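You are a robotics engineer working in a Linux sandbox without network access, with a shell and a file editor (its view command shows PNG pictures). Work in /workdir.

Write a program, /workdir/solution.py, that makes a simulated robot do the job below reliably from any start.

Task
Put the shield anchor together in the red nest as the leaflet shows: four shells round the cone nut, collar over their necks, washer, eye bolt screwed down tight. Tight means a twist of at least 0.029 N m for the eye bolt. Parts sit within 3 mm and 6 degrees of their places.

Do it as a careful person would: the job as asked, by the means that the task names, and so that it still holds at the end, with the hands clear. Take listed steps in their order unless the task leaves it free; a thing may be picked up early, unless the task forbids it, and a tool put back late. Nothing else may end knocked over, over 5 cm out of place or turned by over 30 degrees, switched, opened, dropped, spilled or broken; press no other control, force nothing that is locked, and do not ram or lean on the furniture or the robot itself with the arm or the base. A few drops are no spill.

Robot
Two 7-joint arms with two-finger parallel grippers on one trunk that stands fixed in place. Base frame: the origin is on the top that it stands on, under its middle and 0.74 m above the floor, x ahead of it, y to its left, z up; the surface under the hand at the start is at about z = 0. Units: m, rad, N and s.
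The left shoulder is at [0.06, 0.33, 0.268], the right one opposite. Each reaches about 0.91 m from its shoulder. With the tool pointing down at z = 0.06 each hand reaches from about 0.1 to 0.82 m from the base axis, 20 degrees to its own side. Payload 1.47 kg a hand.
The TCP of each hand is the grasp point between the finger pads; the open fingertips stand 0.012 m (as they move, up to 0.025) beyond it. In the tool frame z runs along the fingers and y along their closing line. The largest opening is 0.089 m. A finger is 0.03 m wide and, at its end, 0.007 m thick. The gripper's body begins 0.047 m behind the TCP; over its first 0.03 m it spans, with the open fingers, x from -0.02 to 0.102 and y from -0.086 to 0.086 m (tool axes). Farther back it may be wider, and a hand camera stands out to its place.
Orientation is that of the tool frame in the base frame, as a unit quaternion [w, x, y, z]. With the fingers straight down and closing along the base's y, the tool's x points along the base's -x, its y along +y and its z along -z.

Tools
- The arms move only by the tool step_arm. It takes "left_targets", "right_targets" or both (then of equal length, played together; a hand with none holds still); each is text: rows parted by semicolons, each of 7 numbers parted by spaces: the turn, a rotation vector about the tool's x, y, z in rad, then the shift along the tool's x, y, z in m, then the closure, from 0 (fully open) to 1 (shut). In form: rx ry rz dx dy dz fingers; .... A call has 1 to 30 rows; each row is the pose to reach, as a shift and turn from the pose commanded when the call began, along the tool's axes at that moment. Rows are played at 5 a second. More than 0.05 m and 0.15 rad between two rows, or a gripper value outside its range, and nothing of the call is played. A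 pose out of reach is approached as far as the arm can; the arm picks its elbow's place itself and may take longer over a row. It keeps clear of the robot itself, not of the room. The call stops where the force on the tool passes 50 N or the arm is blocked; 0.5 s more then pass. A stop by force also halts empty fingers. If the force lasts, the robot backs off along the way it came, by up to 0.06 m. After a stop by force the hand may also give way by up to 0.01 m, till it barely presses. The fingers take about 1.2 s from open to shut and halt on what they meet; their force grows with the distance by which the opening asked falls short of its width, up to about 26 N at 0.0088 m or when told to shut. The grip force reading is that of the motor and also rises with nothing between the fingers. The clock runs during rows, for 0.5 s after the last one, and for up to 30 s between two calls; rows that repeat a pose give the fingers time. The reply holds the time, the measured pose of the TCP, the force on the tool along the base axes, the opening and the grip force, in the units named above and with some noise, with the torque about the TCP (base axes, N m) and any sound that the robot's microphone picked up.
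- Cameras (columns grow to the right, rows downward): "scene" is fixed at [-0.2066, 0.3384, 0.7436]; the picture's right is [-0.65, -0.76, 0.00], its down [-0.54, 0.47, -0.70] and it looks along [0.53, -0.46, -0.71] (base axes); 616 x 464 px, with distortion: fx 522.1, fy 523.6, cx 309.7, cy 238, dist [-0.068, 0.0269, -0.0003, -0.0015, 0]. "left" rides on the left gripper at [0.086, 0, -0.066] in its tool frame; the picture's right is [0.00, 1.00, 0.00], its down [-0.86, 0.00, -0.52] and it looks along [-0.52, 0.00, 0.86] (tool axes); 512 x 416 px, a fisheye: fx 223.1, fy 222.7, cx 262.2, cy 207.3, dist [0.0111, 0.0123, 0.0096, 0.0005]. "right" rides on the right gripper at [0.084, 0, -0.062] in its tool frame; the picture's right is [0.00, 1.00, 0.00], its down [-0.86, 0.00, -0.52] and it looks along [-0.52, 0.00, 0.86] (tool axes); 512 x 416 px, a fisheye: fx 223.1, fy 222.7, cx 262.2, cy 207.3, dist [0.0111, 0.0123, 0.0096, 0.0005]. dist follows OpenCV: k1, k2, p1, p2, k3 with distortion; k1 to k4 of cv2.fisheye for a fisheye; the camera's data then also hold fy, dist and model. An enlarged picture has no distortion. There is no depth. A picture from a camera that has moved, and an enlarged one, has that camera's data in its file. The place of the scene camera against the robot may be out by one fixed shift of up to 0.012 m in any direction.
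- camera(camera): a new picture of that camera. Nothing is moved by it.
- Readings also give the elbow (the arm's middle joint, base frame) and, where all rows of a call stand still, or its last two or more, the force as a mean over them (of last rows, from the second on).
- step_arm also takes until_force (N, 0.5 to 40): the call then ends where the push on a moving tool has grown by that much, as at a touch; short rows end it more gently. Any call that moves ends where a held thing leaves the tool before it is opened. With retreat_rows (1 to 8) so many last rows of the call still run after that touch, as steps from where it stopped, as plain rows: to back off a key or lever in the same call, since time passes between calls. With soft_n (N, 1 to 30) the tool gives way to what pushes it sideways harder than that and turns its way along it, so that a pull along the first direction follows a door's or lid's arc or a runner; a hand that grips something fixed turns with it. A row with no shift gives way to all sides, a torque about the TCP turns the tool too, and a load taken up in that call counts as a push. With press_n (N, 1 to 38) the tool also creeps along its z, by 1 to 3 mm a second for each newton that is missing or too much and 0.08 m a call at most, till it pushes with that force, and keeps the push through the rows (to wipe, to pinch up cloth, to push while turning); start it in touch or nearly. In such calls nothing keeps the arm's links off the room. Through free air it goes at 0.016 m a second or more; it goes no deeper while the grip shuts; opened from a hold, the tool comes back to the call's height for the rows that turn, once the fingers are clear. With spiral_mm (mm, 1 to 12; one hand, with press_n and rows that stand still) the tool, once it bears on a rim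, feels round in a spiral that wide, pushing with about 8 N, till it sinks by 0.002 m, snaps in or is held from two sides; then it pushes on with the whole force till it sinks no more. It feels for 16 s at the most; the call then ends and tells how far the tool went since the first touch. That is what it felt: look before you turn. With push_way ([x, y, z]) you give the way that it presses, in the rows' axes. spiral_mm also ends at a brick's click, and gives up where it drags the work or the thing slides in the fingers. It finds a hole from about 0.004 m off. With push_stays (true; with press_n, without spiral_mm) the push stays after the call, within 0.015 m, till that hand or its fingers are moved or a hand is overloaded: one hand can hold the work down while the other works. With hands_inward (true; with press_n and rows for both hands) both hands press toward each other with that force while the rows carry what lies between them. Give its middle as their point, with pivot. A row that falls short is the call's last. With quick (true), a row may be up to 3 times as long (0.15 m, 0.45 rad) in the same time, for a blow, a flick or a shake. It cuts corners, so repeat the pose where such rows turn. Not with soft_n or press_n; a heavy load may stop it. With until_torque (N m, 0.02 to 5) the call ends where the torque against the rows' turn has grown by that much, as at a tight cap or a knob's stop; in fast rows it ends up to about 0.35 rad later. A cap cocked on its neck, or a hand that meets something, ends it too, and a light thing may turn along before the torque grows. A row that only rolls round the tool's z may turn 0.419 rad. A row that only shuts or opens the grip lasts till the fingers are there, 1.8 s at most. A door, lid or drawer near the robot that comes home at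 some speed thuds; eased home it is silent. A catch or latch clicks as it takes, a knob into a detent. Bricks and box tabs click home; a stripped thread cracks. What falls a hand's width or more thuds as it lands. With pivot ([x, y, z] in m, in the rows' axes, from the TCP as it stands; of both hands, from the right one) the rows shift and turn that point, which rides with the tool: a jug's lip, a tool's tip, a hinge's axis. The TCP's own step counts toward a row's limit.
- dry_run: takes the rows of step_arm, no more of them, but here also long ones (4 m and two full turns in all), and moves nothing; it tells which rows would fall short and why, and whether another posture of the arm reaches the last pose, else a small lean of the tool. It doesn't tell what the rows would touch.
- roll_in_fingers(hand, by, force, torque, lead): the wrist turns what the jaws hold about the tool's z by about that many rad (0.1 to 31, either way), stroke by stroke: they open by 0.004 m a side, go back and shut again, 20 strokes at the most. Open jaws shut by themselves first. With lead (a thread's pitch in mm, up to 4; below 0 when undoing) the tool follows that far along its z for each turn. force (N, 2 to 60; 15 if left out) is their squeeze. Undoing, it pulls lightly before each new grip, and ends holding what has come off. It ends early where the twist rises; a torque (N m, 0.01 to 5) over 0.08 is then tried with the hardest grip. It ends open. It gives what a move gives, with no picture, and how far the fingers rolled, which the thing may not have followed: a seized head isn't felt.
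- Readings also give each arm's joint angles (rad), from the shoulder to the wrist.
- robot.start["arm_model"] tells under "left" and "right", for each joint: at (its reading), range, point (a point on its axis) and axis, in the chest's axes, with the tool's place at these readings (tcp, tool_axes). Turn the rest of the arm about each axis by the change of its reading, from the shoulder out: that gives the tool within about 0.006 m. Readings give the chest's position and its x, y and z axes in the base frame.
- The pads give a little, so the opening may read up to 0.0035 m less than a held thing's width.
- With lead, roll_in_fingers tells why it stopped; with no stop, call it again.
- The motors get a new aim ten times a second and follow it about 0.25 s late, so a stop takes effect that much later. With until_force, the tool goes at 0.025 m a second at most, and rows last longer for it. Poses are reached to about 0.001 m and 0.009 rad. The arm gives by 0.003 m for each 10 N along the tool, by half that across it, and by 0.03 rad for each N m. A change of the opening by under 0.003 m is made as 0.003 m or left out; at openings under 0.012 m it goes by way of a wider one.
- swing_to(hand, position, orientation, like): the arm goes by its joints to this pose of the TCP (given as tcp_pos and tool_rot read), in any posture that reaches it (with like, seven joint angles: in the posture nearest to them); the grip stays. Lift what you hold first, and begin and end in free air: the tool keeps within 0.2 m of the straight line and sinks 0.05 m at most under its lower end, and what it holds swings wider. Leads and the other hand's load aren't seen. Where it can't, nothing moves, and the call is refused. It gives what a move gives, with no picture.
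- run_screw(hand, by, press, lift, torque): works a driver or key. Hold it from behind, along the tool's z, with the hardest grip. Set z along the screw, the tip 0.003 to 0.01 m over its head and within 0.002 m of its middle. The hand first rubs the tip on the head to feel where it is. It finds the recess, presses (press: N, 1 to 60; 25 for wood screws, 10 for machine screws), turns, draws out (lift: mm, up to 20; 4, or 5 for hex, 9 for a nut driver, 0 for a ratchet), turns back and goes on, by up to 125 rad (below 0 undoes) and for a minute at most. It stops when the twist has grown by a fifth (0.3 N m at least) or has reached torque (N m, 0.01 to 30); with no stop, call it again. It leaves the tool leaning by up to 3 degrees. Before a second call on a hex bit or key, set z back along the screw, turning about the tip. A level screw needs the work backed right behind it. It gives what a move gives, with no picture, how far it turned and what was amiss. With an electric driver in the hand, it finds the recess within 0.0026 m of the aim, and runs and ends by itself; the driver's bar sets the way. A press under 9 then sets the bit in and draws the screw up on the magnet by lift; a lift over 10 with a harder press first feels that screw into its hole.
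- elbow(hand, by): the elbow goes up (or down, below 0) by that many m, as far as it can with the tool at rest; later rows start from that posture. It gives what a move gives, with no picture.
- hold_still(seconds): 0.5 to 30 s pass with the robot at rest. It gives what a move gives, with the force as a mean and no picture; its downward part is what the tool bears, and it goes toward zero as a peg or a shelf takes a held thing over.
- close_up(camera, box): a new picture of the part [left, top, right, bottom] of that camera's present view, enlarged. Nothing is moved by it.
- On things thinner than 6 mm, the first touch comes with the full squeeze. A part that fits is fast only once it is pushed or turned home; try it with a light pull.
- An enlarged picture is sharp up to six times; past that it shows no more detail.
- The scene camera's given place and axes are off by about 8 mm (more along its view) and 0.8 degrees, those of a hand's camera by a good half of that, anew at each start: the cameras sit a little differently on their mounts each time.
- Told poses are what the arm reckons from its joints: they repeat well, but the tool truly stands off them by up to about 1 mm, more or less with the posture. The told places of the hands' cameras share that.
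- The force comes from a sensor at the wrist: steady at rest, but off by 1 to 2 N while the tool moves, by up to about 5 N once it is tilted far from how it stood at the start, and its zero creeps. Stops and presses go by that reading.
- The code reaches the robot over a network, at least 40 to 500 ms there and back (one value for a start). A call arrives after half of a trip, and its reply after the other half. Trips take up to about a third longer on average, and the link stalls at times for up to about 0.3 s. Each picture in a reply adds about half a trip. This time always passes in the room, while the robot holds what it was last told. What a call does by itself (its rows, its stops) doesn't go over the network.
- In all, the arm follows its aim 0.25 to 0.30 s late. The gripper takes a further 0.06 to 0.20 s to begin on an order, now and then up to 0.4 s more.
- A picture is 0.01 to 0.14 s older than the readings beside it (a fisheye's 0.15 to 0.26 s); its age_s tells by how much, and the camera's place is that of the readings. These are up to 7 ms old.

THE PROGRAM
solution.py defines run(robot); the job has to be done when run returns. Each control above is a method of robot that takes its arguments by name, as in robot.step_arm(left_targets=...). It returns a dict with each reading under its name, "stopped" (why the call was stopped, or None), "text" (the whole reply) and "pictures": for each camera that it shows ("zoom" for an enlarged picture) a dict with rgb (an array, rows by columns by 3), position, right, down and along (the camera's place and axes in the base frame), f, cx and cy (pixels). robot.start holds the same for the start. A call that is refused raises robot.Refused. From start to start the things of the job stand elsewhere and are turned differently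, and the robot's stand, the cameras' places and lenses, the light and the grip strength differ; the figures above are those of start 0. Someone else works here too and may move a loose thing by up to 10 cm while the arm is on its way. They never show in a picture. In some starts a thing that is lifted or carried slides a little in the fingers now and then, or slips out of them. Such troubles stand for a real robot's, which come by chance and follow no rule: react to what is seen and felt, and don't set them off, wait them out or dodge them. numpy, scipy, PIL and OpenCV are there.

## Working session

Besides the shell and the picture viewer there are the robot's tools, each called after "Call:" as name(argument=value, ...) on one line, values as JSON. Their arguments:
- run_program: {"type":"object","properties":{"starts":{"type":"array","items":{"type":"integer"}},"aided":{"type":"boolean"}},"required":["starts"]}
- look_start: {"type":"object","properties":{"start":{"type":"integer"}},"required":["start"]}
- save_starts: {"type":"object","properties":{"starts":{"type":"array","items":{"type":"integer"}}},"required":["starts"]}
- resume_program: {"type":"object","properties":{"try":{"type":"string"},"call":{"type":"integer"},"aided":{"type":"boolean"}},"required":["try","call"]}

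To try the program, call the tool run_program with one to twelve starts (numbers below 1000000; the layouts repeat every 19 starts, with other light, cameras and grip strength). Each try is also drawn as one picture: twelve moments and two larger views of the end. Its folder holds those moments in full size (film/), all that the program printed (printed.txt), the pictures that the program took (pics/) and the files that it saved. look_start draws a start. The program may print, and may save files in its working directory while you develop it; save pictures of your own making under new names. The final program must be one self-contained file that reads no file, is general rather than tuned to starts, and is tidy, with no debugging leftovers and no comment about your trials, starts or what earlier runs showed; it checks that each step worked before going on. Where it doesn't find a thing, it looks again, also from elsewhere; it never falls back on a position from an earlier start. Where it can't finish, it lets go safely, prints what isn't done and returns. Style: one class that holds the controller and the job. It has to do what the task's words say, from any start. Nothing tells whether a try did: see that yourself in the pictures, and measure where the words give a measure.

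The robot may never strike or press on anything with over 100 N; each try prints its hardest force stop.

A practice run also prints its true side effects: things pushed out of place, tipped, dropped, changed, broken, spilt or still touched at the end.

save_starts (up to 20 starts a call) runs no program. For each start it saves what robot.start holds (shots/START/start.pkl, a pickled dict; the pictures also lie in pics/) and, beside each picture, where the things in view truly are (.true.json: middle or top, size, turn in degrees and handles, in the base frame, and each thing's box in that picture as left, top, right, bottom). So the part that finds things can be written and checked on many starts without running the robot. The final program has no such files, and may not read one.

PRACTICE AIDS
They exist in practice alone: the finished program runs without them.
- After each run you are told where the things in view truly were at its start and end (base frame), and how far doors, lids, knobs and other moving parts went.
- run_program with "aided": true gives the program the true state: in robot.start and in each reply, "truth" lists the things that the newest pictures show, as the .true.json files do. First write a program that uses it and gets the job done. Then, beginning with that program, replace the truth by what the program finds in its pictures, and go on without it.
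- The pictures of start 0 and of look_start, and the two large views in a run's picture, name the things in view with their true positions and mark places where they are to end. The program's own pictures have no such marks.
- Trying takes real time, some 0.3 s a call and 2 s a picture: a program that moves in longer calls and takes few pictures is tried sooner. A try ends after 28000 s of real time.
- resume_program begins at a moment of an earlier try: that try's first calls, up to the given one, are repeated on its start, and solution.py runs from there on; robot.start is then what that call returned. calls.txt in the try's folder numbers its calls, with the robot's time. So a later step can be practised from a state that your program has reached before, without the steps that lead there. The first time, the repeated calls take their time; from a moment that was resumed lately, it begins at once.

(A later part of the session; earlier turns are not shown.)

```bash
cd /workdir; cat dev/tail.py; echo ------; cat dev/hooks_plain.py; echo ------; cat dev/hooks_drop.py; echo ------; cat dev/hooks_resume.py; ls dev runs | head -150
```

```text
# ===== development only =====
import os, sys, time, pickle, traceback
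sys.path.insert(0,'/workdir')
np.set_printoptions(precision=1,suppress=True,linewidth=200)
_LOG=[None]; _T=[0]; _N=[0]; _TRUTH={}; _CALLS=[0]
def log(*a):
    if _LOG[0] is None: _LOG[0]=open('log.txt','w',buffering=1)
    print('%5.0f #%d'%(_T[0],_CALLS[0]),*a,file=_LOG[0])
def deg(T): return np.r_[T[:3,3],np.degrees(turn_of(T))]
def brief(t):
    if t.pose is None: return 'None'
    z=t.pose[:3,2]; return '%s tilt(%.1f %.1f %+d) hd%.0f m%.2f/%d'%(t.pose[:3,3],*np.degrees(np.arcsin(z[:2])),round(z[2]),np.degrees(heading_of(t.pose[:,0] if abs(z[2])>.7 else z)),t.match,getattr(t,'seen',0))
class Proxy:
    def __init__(s,robot): s._r=robot; s.start=robot.start; s.Refused=robot.Refused; s._f=open('replay.pkl','wb'); s._dump('start',{},robot.start)
    def _dump(s,name,kw,r):
        r=dict(r)
        if r.get('pictures'): r['pictures']={k:dict(p,rgb=cv2.imencode('.png',np.ascontiguousarray(p['rgb']))[1]) for k,p in r['pictures'].items()}
        pickle.dump((name,kw,r),s._f); s._f.flush()
    def __getattr__(s,name):
        def call(**kw):
            _CALLS[0]+=1
            try: r=getattr(s._r,name)(**kw)
            except s.Refused as e: log('REFUSED',name,e); raise
            s._dump(name,kw,r); _T[0]=r.get('t',_T[0])
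            if name=='dry_run' and 'fall short' in r['text']: log('   dry:',r['text'][:170])
            elif r.get('stopped'): log('   stop:',str(r['stopped'])[:120])
            for k,v in r.items():
                if 'sound' in k or 'heard' in k: log('   SOUND',k,v)
            return r
        return call
def draw(view,things,others=()):
    im=np.ascontiguousarray((255*(view.lens['rgb'][:,:,::-1]/255.)**.75).astype(np.uint8))
    for i,t in enumerate(things):
        e=visible_edges(t,view,[*[o for o in things if o is not t],*others,*view.hands])
        if len(e):
            for u in edge_pixels(view,e,t.pose)[1]: cv2.circle(im,(int(u[0]*16),int(u[1]*16)),14,[(0,255,0),(255,255,0),(255,0,255)][min(i,1+i%2)],-1,cv2.LINE_AA,4)
    return im
_last=[None]; _fit=fit
def fit(things,views,reaches,others=()):
    r=_fit(things,views,reaches,others); _last[0]=(things,r or views,others); return r
def snap(tag,what=None):
    from mont import montage
    things,views,others=what or _last[0]; _N[0]+=1; os.makedirs('dbg',exist_ok=True)
    if views: montage([draw(v,things,others) for v in views],'dbg/%03d_%s.jpg'%(_N[0],tag.replace(' ','')),min(len(views),4),(512,512))
    return '[%d]'%_N[0]
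def wrapm(name,after=None,before=None):
    f=getattr(AnchorFitter,name)
    def g(s,*a,**k):
        if before: before(s,*a,**k)
        try: r=f(s,*a,**k)
        except RuntimeError as e:
            if not getattr(e,'told',0): log('TROUBLE in',name,':',e,snap('trouble') if name in('locate',) else ''); e.told=1
            raise
        if after: after(s,r,*a,**k)
        return r
    setattr(AnchorFitter,name,g)
_search=search
def search(sort,cells,wide,close,others):
    r=_search(sort,cells,wide,close,others); n=[k for k,v in globals().items() if v is sort][0]
    if r.match>.3 and close is not wide: log('   search',n,brief(r),'M%.2f'%r.merit,snap('s'+n,([r],close,others)) if r.match>.45 else '')
    return r
def _sv(s,r,*a):
    for t in s.fixtures+s.parts: log('  ',t.name,brief(t))
wrapm('survey',_sv,lambda s,w:log('survey for',w.name))
wrapm('calibrate',lambda s,r,h:log('  cal',h.name,'%.2f'%_last[0][0][0].match,deg(inverse(h.told_mount)@h.mount)))
_tr=[None]; _track=track
def track(item,beside,views,others):
    _track(item,beside,views,others); _tr[0]=([item,*beside],_last[0][1] if views else [],others)
_sa=search_aloft
def search_aloft(sort,fixture,views,others):
    r=_sa(sort,fixture,views,others); n=[k for k,v in globals().items() if v is sort][0]
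    log('   aloft',n,fixture.name,len(views),brief(r),snap('a'+n,([r],_last[0][1],others)) if r.match>.45 else ''); return r
wrapm('locate',lambda s,r,h,p,*k:log('  locate',p.name,brief(_tr[0][0][0]),snap('loc'+p.name,_tr[0])))
wrapm('best',lambda s,r,*a:log('  NO PLAN') if r is None else log('  plan',r.hand.name,'cost %.2f gap %.1f elbow %.0f wrist %.2f open %.0f'%(r.cost,r.gap,r.elbow,r.wrist,r.opening),getattr(r,'end',''),'polar',polar(r.hand,r.poses[-1])*(1,57.3,1,57.3,57.3,57.3)))
def _si(s,r,h,p,axes,slack):
    log('  sight',p.name,brief(p),'nest',brief(s.nest),('slid %s'%deg(inverse(h.hold)@inverse(h.pose)@p.pose) if h.load else ''),snap('sight'+p.name))
    log('      tops',*['%s/%.2f'%(top(t)-s.nest.pose[:3,3],t.match) for t in s.stack() if t is not p])
wrapm('sight',_si)
wrapm('feel',lambda s,r,h,g,*a:r and log('  touched; to go',g[:3,3]-h.pose[:3,3],'tcp z %.1f'%h.pose[2,3]))
wrapm('take',lambda s,r,p:log('  took',p.part.name,p.end,p.hand.name,'FLIPPED'*int(p.hand.hold[0,2]<-.5),'w%.1f'%p.hand.width))
wrapm('drag_out',None,lambda s,p:log('DRAG',p.name))
wrapm('release',None,lambda s,h,r:log('  release',h.name,brief(h.load) if h.load else '','F',h.force))
wrapm('install',None,lambda s,p:log('INSTALL',p.name))
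wrapm('turn_eye',lambda s,r,h,a,*k,**kw:log('  turned %.0f'%np.degrees(a),k,kw,'twist',r,'F',h.force))
wrapm('bolt_gap',lambda s,r,h:log('  GAP %.2f'%r))
wrapm('seam_turn',lambda s,r,h:log('  SEAMS %.1f'%np.degrees(r),snap('seam')))
wrapm('recover',None,lambda s,p,a:log('RECOVER',p.name,a))
wrapm('put_down',None,lambda s,h:log('PUT DOWN'))
_sd=seam_direction
def seam_direction(s,v):
    z=_sd(s,v); log('      seam %.1f %.2f'%(np.degrees(np.angle(z))/4%90,abs(z))); return z
for _n in ('choose','travel','put_in','hand_over','check_seated','play','screw_down'): wrapm(_n)
exec(open('/workdir/dev/hooks.py').read())
def run(robot):
    t0=time.time()
    try: main(Proxy(robot))
    except Exception: log(traceback.format_exc()); print(traceback.format_exc()[-600:])
    print('t=%.0f real=%.0f cpu=%.0f'%(_T[0],time.time()-t0,time.process_time()))
------
def main(robot):
    a=AnchorFitter(robot)
    def save(s,*k): pickle.dump({t.name:t.pose for t in a.fixtures+a.parts}|{h.name:h.mount for h in a.hands}|{h.name+'told':h.told_mount for h in a.hands}|{h.name+'lens':h.lens for h in a.hands},open('state%d.pkl'%_CALLS[0],'wb'))
    wrapm('persist',None,save); a.run()
------
def main(robot):
    a=AnchorFitter(robot)
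    def save(s,*k): pickle.dump({t.name:t.pose for t in a.fixtures+a.parts}|{h.name:h.mount for h in a.hands}|{h.name+'told':h.told_mount for h in a.hands}|{h.name+'lens':h.lens for h in a.hands},open('state%d.pkl'%_CALLS[0],'wb'))
    rng=np.random.default_rng(SEED+int(1e4*abs(robot.start['left_tcp_pos'][0])+1e7*abs(robot.start['right_tcp_pos'][1])))
    todo={p.name:rng.uniform(0,1) for p in a.parts if rng.random()<CHANCE.get(p.name,.3)}; log('DROPS',todo)
    def drop(s,part):
        if part.name in todo:
            h=s.holder(part); s.park(h.other); share=todo.pop(part.name)
            spin=min(s.spins(part),key=lambda q:strain(h,s.seat(part,q)@inverse(h.hold)))
            way=s.route(h,raised(s.entry(part,spin),18)@inverse(h.hold),0)
            d=np.array([norm(p[:2,3]-s.nest.pose[:2,3]) for p in way]); n=int(share*np.argmax(d<d[-1]+45))
            if n: s.play(h,way[:n])
            log('DROPPING',part.name,brief(part)); h.opening=h.width+14
            s.play(h,way[n:n+2]+way[n+1:n+2]); s.set_fingers(h,0)
    wrapm('put_in',None,drop)
    wrapm('persist',None,save); a.run()
SEED=1; CHANCE={'cone nut':.3,'collar':.5,'washer':.8,'eye bolt':.5,'shell 1':.4,'shell 2':.4,'shell 3':.4,'shell 4':.4}
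------
def main(robot):
    import glob
    from types import SimpleNamespace
    sys.path.insert(0,'/workdir/dev')
    now=robot.start
    for run,call in RESUME:
        f=open('/workdir/runs/%s/replay.pkl'%run,'rb'); first=pickle.load(f)[2]
        for k in range(call):
            r=pickle.load(f)[2]
            if 'left_tcp_pos' in r: last=r
        if norm(np.subtract(last['left_joint angles'],now['left_joint angles']))+norm(np.subtract(last['right_joint angles'],now['right_joint angles']))<.03 and abs(last['t']-now['t'])<8: break
    else: raise Exception('no such resume %s'%now['t'])
    first['pictures']={k:dict(p,rgb=cv2.imdecode(p['rgb'],1)) for k,p in first['pictures'].items()}
    robot.start=first; a=AnchorFitter(robot); a.read(now); log('RESUMED',run,call)
    n=max(k for k in [int(p.split('state')[-1][:-4]) for p in glob.glob('/workdir/runs/%s/state*.pkl'%run)] if k<=call)
    st=pickle.load(open('/workdir/runs/%s/state%d.pkl'%(run,n),'rb'))
    a.nest.pose=st['nest']
    for h in a.hands: h.mount=st[h.name]; h.calibrated=True; h.opening=h.width if h.width<88 else OPEN
    for p in a.parts:
        q=st[p.name]
        if q is not None and norm(q[:2,3]-a.nest.pose[:2,3])<5:
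            p.pose=q; p.seated=True; p.match=.8; p.spin=min(SPINS[::6],key=lambda s:abs(wrap(heading_of(q[:,0])-heading_of(a.nest.pose[:,0])-s)))
    def save(s,*k): pickle.dump({t.name:t.pose for t in a.fixtures+a.parts}|{h.name:h.mount for h in a.hands},open('state%d.pkl'%_CALLS[0],'wb'))
    wrapm('persist',None,save)
    a.draw_back(); a.run()
RESUME=[('026_start5',468),('026_start17',330),('026_start3',601),('026_start2',180),('026_start9',298),('026_start13',447),('026_start16',506)]
dev:
__pycache__
base.py
cal_fing.py
cal_nest.py
cases.py
chroma.py
collect.py
common.py
fake.py
fit.py
hooks.py
hooks_drop.py
hooks_plain.py
hooks_resume.py
jt.py
lib.py
m_fing.py
m_finger2.py
m_leaf.py
m_nest.py
m_nest2.py
m_paper.py
m_parts.py
m_pole.py
m_pole2.py
m_shell.py
m_top.py
nest.pkl
nest2.pkl
rp.py
showset.py
t_aloft.py
t_collect.py
t_collect2.py
t_grip.py
t_ik.py
t_ik2.py
t_ik3.py
t_ik4.py
t_ik5.py
t_mem.py
t_plan.py
t_proof.py
t_seam.py
t_search.py
t_slot.py
t_survey.py
t_touch.py
t_twin.py
t_w.py
t_w2.py
tail.py

runs:
002_start7
003_start7
004_start2
005_start2
006_start2
007_start2
008_start2
009_start2
010_start2
011_start2
012_start2
013_start2
014_start2
015_start0
015_start18
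015_start5
016_start1
016_start2
016_start3
016_start4
016_start6
016_start7
016_start8
016_start9
017_start10
017_start11
017_start12
017_start13
017_start14
017_start15
017_start16
017_start17
017_start9
018_start2
019_start2
019_start5
020_start0
020_start18
020_start2
020_start5
021_start2
022_start2
023_start0
023_start1
023_start10
023_start11
023_start12
023_start18
023_start3
023_start4
023_start6
023_start7
023_start8
023_start9
024_start9
025_start1
025_start13
025_start14
025_start15
025_start16
025_start17
025_start2
025_start3
025_start4
025_start5
025_start7
025_start9
026_start0
026_start13
026_start14
026_start16
026_start17
026_start2
026_start3
026_start5
026_start7
026_start9
027_start5
```

```bash
cd /workdir; cat lg.py st.py; python lg.py 027_start5 0 2000 | head -230
```

```text
import sys,re,glob
# lg.py run from_call to_call : condensed log
a,b=int(sys.argv[2]),int(sys.argv[3]); seated=set()
for l in open(glob.glob('/workdir/runs/%s*'%sys.argv[1])[0]+'/log.txt'):
    m=re.match(r'\s*\d+ #(\d+)\s+(.*)',l)
    if not m or not a<=int(m[1])<=b: continue
    s=re.sub(r'\s+',' ',m[2]).replace('[ ','[')
    if re.match(r'tops|leaflet|nest \[|bolt holder|shell holder|search|SOUND|stop: .*as much as|release \w+ F|RECOVER|survey|INSTALL|plan \w+ .* open 89 polar|seam ',s): continue
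    if re.match(r'(cone nut|shell \d|collar|washer|eye bolt) \[',s):
        n=re.match(r'[^\[]*',s)[0].strip()
        if n not in sys.argv[4:]: continue
    if s.startswith('aloft') and float(re.search(r' m(\d\.\d+)',s)[1])<.45: continue
    s=re.sub(r' nest \[.*?/\d+','',s)
    print('#'+m[1],s[:150])
import sys,cv2,glob,numpy as np
# st.py run idx... : stack debug pictures into v/a.png
d=glob.glob('/workdir/runs/%s*'%sys.argv[1])[0]; tiles=[]
for k in sys.argv[2:]:
    im=cv2.imread(glob.glob('%s/dbg/%03d_*'%(d,int(k)))[0])
    tiles+=[im[r:r+512,c:c+512] for r in range(0,im.shape[0],512) for c in range(0,im.shape[1],512) if im[r:r+512,c:c+512].max()>30]
sys.path.insert(0,'/workdir'); from mont import montage
montage(tiles,'/workdir/v/a.png',min(len(tiles),4 if len(tiles)>6 or len(tiles)==4 else 3),(480,480))
#0 RESUMED 026_start5 468
#41 plan left cost 0.22 gap 30.0 elbow 319 wrist 0.80 open 20 top polar [464.3 -36.5 123.5 -44.5 -0. 0. ]
#45 locate shell 2 [446.1 57.6 14.6] tilt(-4.1 -0.2 +1) hd-173 m0.77/277 [9]
#46 plan left cost 0.17 gap 30.0 elbow 295 wrist 0.80 open 20 top polar [461.6 -36.4 123.5 -46.5 -0. 0. ]
#53 locate shell 2 [445.9 57.1 14.6] tilt(-3.9 0.4 +1) hd-172 m0.67/250 [10]
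#60 took shell 2 top left w4.8
#61 plan left cost 0.47 gap 30.0 elbow 306 wrist 0.81 open 0 polar [415.6 -53.7 136.1 -36.3 -0. 0. ]
#67 sight shell 2 [302. -8.2 63.3] tilt(-1.2 0.7 +1) hd179 m0.86/411 slid [-0.6 4.2 2.6 0.7 0.9 -0.5] [11]
#75 release left [313.6 -4.9 29.1] tilt(0.0 0.3 +1) hd-180 m0.86/411 F [0.3 -0.2 0.4]
#80 sight shell 2 [314.1 -4.7 18.3] tilt(0.1 0.2 +1) hd179 m0.90/252 [12]
#83 NO PLAN
#83 DRAG shell 3
#84 plan right cost 4.33 gap 3.0 elbow 309 wrist 0.69 open 0 polar [611. 47.6 29.3 42.4 -12.7 -11.6]
#88 locate shell 3 [513.3 147.6 13.4] tilt(-3.4 -86.6 +0) hd-93 m0.72/309 [13]
#94 touched; to go [1.2 -0.8 -5.2] tcp z 29.6
#143 aloft SHELL shell holder 6 [475.2 166.6 14.6] tilt(-4.5 -85.5 +0) hd-94 m0.80/864 [20]
#143 aloft SHELL shell holder 6 [245. 128.5 5.1] tilt(75.7 -2.7 +0) hd-3 m0.59/972 [21]
#143 aloft BOLT bolt holder 4 [300.7 -138.3 16.2] tilt(4.3 84.1 +0) hd86 m0.74/782 [22]
#146 plan left cost 2.85 gap 6.9 elbow 318 wrist 0.65 open 32 side polar [449.3 -22. 28.8 -72.5 8.9 2.7]
#150 locate shell 3 [474.7 166.1 14.1] tilt(-4.4 -85.5 +0) hd-94 m0.88/309 [23]
#151 plan left cost 2.88 gap 7.2 elbow 301 wrist 0.67 open 32 side polar [449.3 -22. 28.8 -72.5 7.9 3.5]
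#159 locate shell 3 [474.6 166.2 14.1] tilt(-4.3 -85.6 +0) hd-94 m0.86/318 [24]
#163 touched; to go [-0.5 0.5 -2.3] tcp z 27.2
#168 TROUBLE in play : the shell 3 slipped out of the left hand 
#217 aloft SHELL shell holder 6 [337.6 112.3 7.6] tilt(-79.5 -0.0 +0) hd-180 m0.82/1061 [32]
#217 aloft BOLT bolt holder 4 [300.6 -138.1 15.9] tilt(4.4 84.4 +0) hd86 m0.74/784 [33]
#220 plan left cost 1.98 gap 3.1 elbow 325 wrist 0.55 open 32 side polar [470.3 -25.8 26.7 -84.3 -0. 0. ]
#224 locate shell 3 [498. 162.7 13.9] tilt(-19.9 -70.1 +0) hd-110 m0.82/310 [34]
#225 plan left cost 1.65 gap 3.3 elbow 300 wrist 0.55 open 32 side polar [470. -25.8 26.4 -84.1 -0. 0. ]
#231 locate shell 3 [498. 162.5 13.7] tilt(-20.0 -70.0 +0) hd-110 m0.75/329 [35]
#235 touched; to go [-1.3 -0. -2.9] tcp z 25.2
#241 took shell 3 side left w6.0
#242 plan left cost 0.90 gap 30.0 elbow 404 wrist 0.84 open 0 polar [364.1 -15.6 200. -96.2 -89.5 9.6]
#244 plan right cost 0.47 gap 14.7 elbow 309 wrist 1.29 open 20 top polar [539.9 55.7 270.5 1.1 -0. -0. ]
#249 locate shell 3 [353.9 113.1 159.3] tilt(5.8 8.7 +1) hd-34 m0.65/405 [36]
#250 plan right cost 1.68 gap 16.3 elbow 260 wrist 1.20 open 20 top polar [553.4 55.5 268. 0.5 0. -3.8]
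#257 locate shell 3 [353. 112.3 159.7] tilt(6.2 9.2 +1) hd-35 m0.62/407 [37]
#262 release left [353. 112.2 159.7] tilt(6.2 9.3 +1) hd-35 m0.72/0 F [-0.1 -0.9 0. ]
#264 took shell 3 top right w4.4
#268 plan right cost 0.56 gap 23.7 elbow 304 wrist 0.61 open 0 polar [420.3 51.1 137.1 38.9 9. -11.2]
#274 sight shell 3 [329.8 5.1 60.2] tilt(0.2 -3.7 +1) hd2 m0.63/384 slid [1.2 10.6 -0.1 3.9 0.1 1.5] [38]
#282 touched; to go [-0.5 -1. -5.9] tcp z 143.5
#286 sight shell 3 [330.3 -14.2 65.1] tilt(-0.2 5.3 +1) hd-6 m0.64/338 slid [0.8 -8.9 4.5 -5.4 -0.5 -5.8] [39]
#294 touched; to go [-0.3 -0.5 -10.7] tcp z 144.2
#298 sight shell 3 [330.2 -5.1 61.5] tilt(-0.4 1.2 +1) hd-1 m0.67/370 slid [0.2 0.3 0.4 -1.2 -0.5 -0.8] [40]
#306 touched; to go [-1.1 -0.8 -11.1] tcp z 144.1
#307 TROUBLE in put_in : the shell 3 does not go in 
#309 plan right cost 0.76 gap 23.0 elbow 310 wrist 0.61 open 0 polar [415.9 50.6 133. 44.4 12.3 -11.7]
#314 sight shell 3 [330. -5.1 61.8] tilt(-0.4 1.1 +1) hd-0 m0.66/383 slid [0.6 0.7 1.3 -1.1 -0.5 0.2] [41]
#322 touched; to go [-0.6 0.1 -12.8] tcp z 144.3
#326 sight shell 3 [329.6 -5.8 60.4] tilt(-0.5 1.7 +1) hd-1 m0.62/389 slid [0.9 -1.1 -0.5 -1.8 -0.8 -0.7] [42]
#334 touched; to go [-0.3 -0.8 -12.3] tcp z 144.0
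#338 sight shell 3 [332.1 -5.5 62.1] tilt(-1.2 0.2 +1) hd1 m0.60/355 slid [2.1 0.1 1.2 0.1 -1.1 1.3] [43]
#346 touched; to go [-1. 0.5 -13.6] tcp z 144.0
#347 TROUBLE in put_in : the shell 3 does not go in 
#347 PUT DOWN
#349 plan right cost 3.48 gap 30.0 elbow 312 wrist 0.73 open 0 polar [411.1 18.4 72.9 90. -34.4 -0. ]
#352 release right [472.2 -274.6 3.1] tilt(-17.7 49.3 +1) hd112 m0.60/355 F [0.4 0.7 2.6]
#402 aloft SHELL shell holder 6 [257.4 114.9 -6.6] tilt(78.8 -0.0 +0) hd-0 m0.75/1160 [52]
#402 aloft BOLT bolt holder 4 [300.7 -138.3 16.3] tilt(4.3 84.1 +0) hd86 m0.74/782 [53]
#405 plan right cost 1.31 gap 10.9 elbow 325 wrist 0.51 open 32 side polar [441. 10.6 26.7 87. -0. -0. ]
#409 locate shell 3 [497.8 -288.4 -6.4] tilt(-7.4 82.6 +0) hd97 m0.97/218 [54]
#410 plan right cost 1.11 gap 11.5 elbow 320 wrist 0.51 open 32 side polar [440.2 10.6 26.7 86.8 -0. -0. ]
#418 locate shell 3 [497.8 -289.1 -6.5] tilt(-7.4 82.5 +0) hd97 m0.91/224 [55]
#422 touched; to go [0.3 -0. -2.4] tcp z 25.1
#428 stop: stopped in row 4 (right hand): the held thing left the tool; the commanded pose is now the measured one
#428 TROUBLE in play : the shell 3 slipped out of the right hand 
#475 aloft SHELL shell holder 6 [253.2 125.1 11. ] tilt(78.5 -0.5 +0) hd-1 m0.55/1037 [60]
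#475 aloft SHELL bolt holder 4 [484.9 -210.4 -6.1] tilt(42.0 -48.0 +0) hd-48 m0.82/854 [61]
#475 aloft BOLT bolt holder 4 [300.8 -138. 16.3] tilt(4.3 84.1 +0) hd86 m0.68/790 [62]
#478 plan right cost 0.35 gap 28.8 elbow 291 wrist 0.73 open 32 side polar [500.1 63.4 26.6 -58.6 -0. 0. ]
#482 locate shell 3 [257. 114.8 -9.7] tilt(81.3 -0.6 +0) hd-1 m0.80/126 [63]
#483 plan right cost 2.01 gap 19.0 elbow 268 wrist 0.70 open 32 side polar [492.4 64.5 26.4 -64.4 -0. 0. ]
#491 locate shell 3 [256.9 114.7 -10.2] tilt(80.6 -0.5 +0) hd-1 m0.65/137 [64]
#495 touched; to go [-0.2 -0.1 -2.9] tcp z 24.9
#501 took shell 3 side right w16.8
#502 plan right cost 1.40 gap 30.0 elbow 304 wrist 0.50 open 0 polar [262.9 20.2 200. 62.9 80.1 -41. ]
#505 plan left cost 1.55 gap 14.5 elbow 327 wrist 1.43 open 20 top polar [521.1 -59.9 292.2 -126.5 5.5 7.4]
#511 locate shell 3 [341.8 -105.9 184.7] tilt(-20.8 -6.9 +1) hd-141 m0.59/357 [65]
#512 plan left cost 2.31 gap 27.2 elbow 256 wrist 1.28 open 20 top polar [512. -62.5 283.3 10.1 21.7 -3.4]
#517 locate shell 3 [330.8 -90.9 165.1] tilt(-2.2 -17.5 +1) hd-150 m0.61/471 [66]
#518 plan left cost 3.54 gap 9.9 elbow 255 wrist 1.28 open 20 top polar [528. -60.5 268.8 0.7 11. -0.3]
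#522 TROUBLE in locate : the shell 3 is not where it was [67]
#527 plan right cost 1.00 gap 30.0 elbow 412 wrist 1.62 open 0 polar [316.2 18. 200. 93.7 89.8 5.8]
#529 plan left cost 2.87 gap 9.9 elbow 295 wrist 1.38 open 20 top polar [529.1 -60.6 268. 28.7 9.8 5. ]
#534 locate shell 3 [290.3 -102. 164. ] tilt(9.2 -12.3 +1) hd4 m0.50/452 [68]
#535 plan left cost 2.30 gap 13.2 elbow 283 wrist 1.35 open 20 top polar [523.6 -60.7 269.2 -24.9 -8.2 2.4]
#539 locate shell 3 [309.1 -94.3 158.7] tilt(3.7 -18.3 +1) hd6 m0.52/454 [69]
#540 plan left cost 3.75 gap 2.1 elbow 282 wrist 1.44 open 20 top polar [530.4 -60. 263. -24.4 -0.1 4.7]
#544 locate shell 3 [304.1 -76.4 146.1] tilt(5.3 -16.0 +1) hd2 m0.59/298 [70]
#545 plan left cost 5.77 gap 7.7 elbow 255 wrist 1.58 open 20 top polar [509.4 -58.9 250.2 150.2 3.7 16.5]
#550 TROUBLE in locate : the shell 3 is not where it was [71]
#551 PUT DOWN
#555 plan right cost 1.20 gap 30.0 elbow 359 wrist 0.57 open 0 polar [439.3 78.2 43. -90. 18.3 0. ]
#559 release right [82.4 109. 3.5] tilt(78.9 -11.0 +0) hd-11 m0.61/355 F [0. -0.5 -1.1]
#606 aloft BOLT bolt holder 4 [300.7 -138.4 16.5] tilt(4.3 84.1 +0) hd86 m0.73/782 [76]
#641 aloft SHELL bolt holder 3 [370.3 -157.8 -0.8] tilt(1.6 -3.3 +1) hd-106 m0.49/568 [77]
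#682 plan right cost 0.44 gap 30.0 elbow 339 wrist 0.53 open 32 side polar [447.1 75.8 26.7 94.4 0. -0. ]
#686 locate shell 3 [207.9 98.4 14.3] tilt(-79.9 10.0 +0) hd170 m0.92/311 [79]
#687 plan right cost 0.31 gap 30.0 elbow 272 wrist 0.53 open 32 side polar [447.1 76. 26.5 94. 0. -0. ]
#695 locate shell 3 [207.3 98.1 14.6] tilt(-80.0 10.0 +0) hd170 m0.86/325 [80]
#699 touched; to go [-0.2 -0.3 -2.6] tcp z 25.1
#705 took shell 3 side right w6.0
#706 plan right cost 0.98 gap 30.0 elbow 383 wrist 0.82 open 0 polar [364.1 15.6 200. 96.2 89.5 9.6]
#708 plan left cost 1.57 gap 14.7 elbow 300 wrist 1.30 open 20 top polar [541.4 -55.6 269.8 -1.3 0. -0. ]
#713 locate shell 3 [362.5 -115.4 146.3] tilt(10.5 -6.9 +1) hd-160 m0.58/303 [81]
#714 plan left cost 4.32 gap 3.8 elbow 266 wrist 1.20 open 20 top polar [560. -55.8 255.3 -13.5 -8.3 -2.3]
#718 locate shell 3 [366.7 -121.9 145.5] tilt(8.5 -4.3 +1) hd-159 m0.59/195 [82]
#719 plan left cost 2.91 gap 7.1 elbow 276 wrist 1.12 open 20 top polar [561.6 -55.8 255.6 -12.7 -7.9 -5.7]
#726 locate shell 3 [366.8 -119.1 139.9] tilt(10.4 -12.0 +1) hd-156 m0.51/94 [83]
#732 TROUBLE in take : the fingers did not shut on the shell 3 
#736 plan right cost 1.09 gap 30.0 elbow 352 wrist 1.76 open 0 polar [384.6 24.2 200. 87.5 89.9 -3.9]
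#738 plan left cost 7.61 gap 4.0 elbow 222 wrist 1.40 open 20 top polar [525.4 -52.7 246.3 166.5 -4.5 2. ]
#743 locate shell 3 [374. -59.1 136.5] tilt(4.2 -12.0 +1) hd-162 m0.50/407 [84]
#744 plan left cost 6.99 gap 4.0 elbow 171 wrist 1.30 open 20 top polar [521.5 -52.9 244.4 161.2 -0.7 -1.4]
#752 locate shell 3 [374.7 -59.4 134.3] tilt(4.2 -10.8 +1) hd-164 m0.55/336 [85]
#758 TROUBLE in take : the fingers did not shut on the shell 3 
#761 plan right cost 1.06 gap 30.0 elbow 367 wrist 1.63 open 0 polar [357.6 25. 200. 72.4 85.8 -27.2]
#763 plan left cost 5.51 gap 2.5 elbow 245 wrist 1.21 open 20 top polar [518.3 -53. 243. 144.9 -2.2 -1.5]
#767 locate shell 3 [376.8 -56.9 131.9] tilt(0.4 -9.9 +1) hd-177 m0.60/372 [86]
#768 plan left cost 8.57 gap 0.8 elbow 221 wrist 1.15 open 20 top polar [511.6 -52.9 240.8 145.8 -2.4 -3.7]
#776 locate shell 3 [374.1 -58.2 133.9] tilt(0.4 -8.9 +1) hd-175 m0.63/356 [87]
#782 TROUBLE in take : the fingers did not shut on the shell 3 
#783 PUT DOWN
#785 plan right cost 2.02 gap 30.0 elbow 320 wrist 0.59 open 0 polar [488.4 79.4 23.7 -90. -0. 0. ]
#789 touched; to go [0.4 0.2 -7.3] tcp z 28.0
#789 release right [83.6 157.1 17.8] tilt(76.8 -10.0 +0) hd-10 m0.87/355 F [-0.2 -0.4 1.3]
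#837 aloft SHELL bolt holder 4 [483.7 -206. 15. ] tilt(42.6 -47.4 +0) hd-47 m0.67/840 [92]
#837 aloft BOLT bolt holder 4 [300.7 -138.1 15.5] tilt(4.3 84.3 +0) hd86 m0.72/788 [93]
#840 plan right cost 0.41 gap 30.0 elbow 282 wrist 0.73 open 32 side polar [488.7 79.6 26.3 -90.4 0. 0. ]
#844 locate shell 3 [109.3 156.6 14.6] tilt(79.0 -11.0 +0) hd-11 m0.90/310 [94]
#845 plan right cost 0.33 gap 30.0 elbow 246 wrist 0.72 open 32 side polar [488.9 79.5 26.8 -90.5 0. 0. ]
#853 locate shell 3 [109.8 156.3 14.7] tilt(79.0 -11.0 +0) hd-11 m0.84/323 [95]
#857 touched; to go [-0.4 -0.7 -1.9] tcp z 24.7
#862 stop: stopped in row 7 (right hand): the held thing left the tool; the commanded pose is now the measured one
#862 TROUBLE in play : the shell 3 slipped out of the right hand 
#909 aloft SHELL shell holder 6 [498. 28.2 22.8] tilt(6.6 78.8 +0) hd83 m0.45/955 
#909 aloft BOLT bolt holder 4 [300.7 -138.1 15.5] tilt(4.3 84.3 +0) hd86 m0.74/789 [101]
#944 aloft SHELL bolt holder 3 [351.8 -155.7 88. ] tilt(28.2 -6.0 -1) hd-106 m0.55/548 [102]
#948 plan left cost 0.67 gap 30.0 elbow 436 wrist 0.64 open 32 side polar [192.5 -62.5 26.5 52.3 -0. -0. ]
#951 locate shell 3 [107.7 164.5 14.7] tilt(79.7 -10.2 +0) hd-10 m0.90/309 [103]
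#952 plan left cost 0.52 gap 30.0 elbow 440 wrist 0.63 open 32 side polar [192.1 -62.9 26.4 52.7 -0. -0. ]
#960 locate shell 3 [108.2 164.2 14.7] tilt(79.8 -10.2 +0) hd-10 m0.87/335 [104]
#964 touched; to go [-0.5 -0.2 -2.5] tcp z 24.9
#970 took shell 3 side left w6.4
#971 plan left cost 9.96 gap 30.0 elbow 600 wrist 1.40 open 0 polar [384.6 -24.2 200. -87.5 -89.9 -3.9]
#972 stop: stopped in row 4 (left hand): the arm was blocked (upper arm on something outside); the commanded pose is now the measur
#972 TROUBLE in play : the left arm was stopped: stopped in row 4 (left hand): the arm was blocked (upper arm on something outside); the commanded pose is 
#972 TROUBLE in persist : the shell 3 gives trouble again and again 
#972 PUT DOWN
#973 plan left cost 10.19 gap 30.0 elbow 614 wrist 1.62 open 0 polar [398.1 -11.6 23.7 -90. 0. 0. ]
#975 stop: stopped in row 11 (left hand): the arm was blocked (upper arm on something outside); the commanded pose is now the measu
#975 touched; to go [-0.1 1.3 -99.6] tcp z 120.3
#975 release left [448.8 289.8 104.8] tilt(-11.2 -78.8 +0) hd-101 m0.82/355 F [1.4 -1.5 0. ]
#978 stop: stopped in row 5 (left hand): the arm was blocked (upper arm on something outside); the commanded pose is now the measur
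#978 TROUBLE in play : the left arm was stopped: stopped in row 5 (left hand): the arm was blocked (upper arm on something outside); the commanded pose is 
```

```bash
cd /workdir; python st.py 027_start5 36 37 38 65 66; cp v/a.png v/b.png; python st.py 027_start5 81 82 84 85 86
```

```text
(no output)
```

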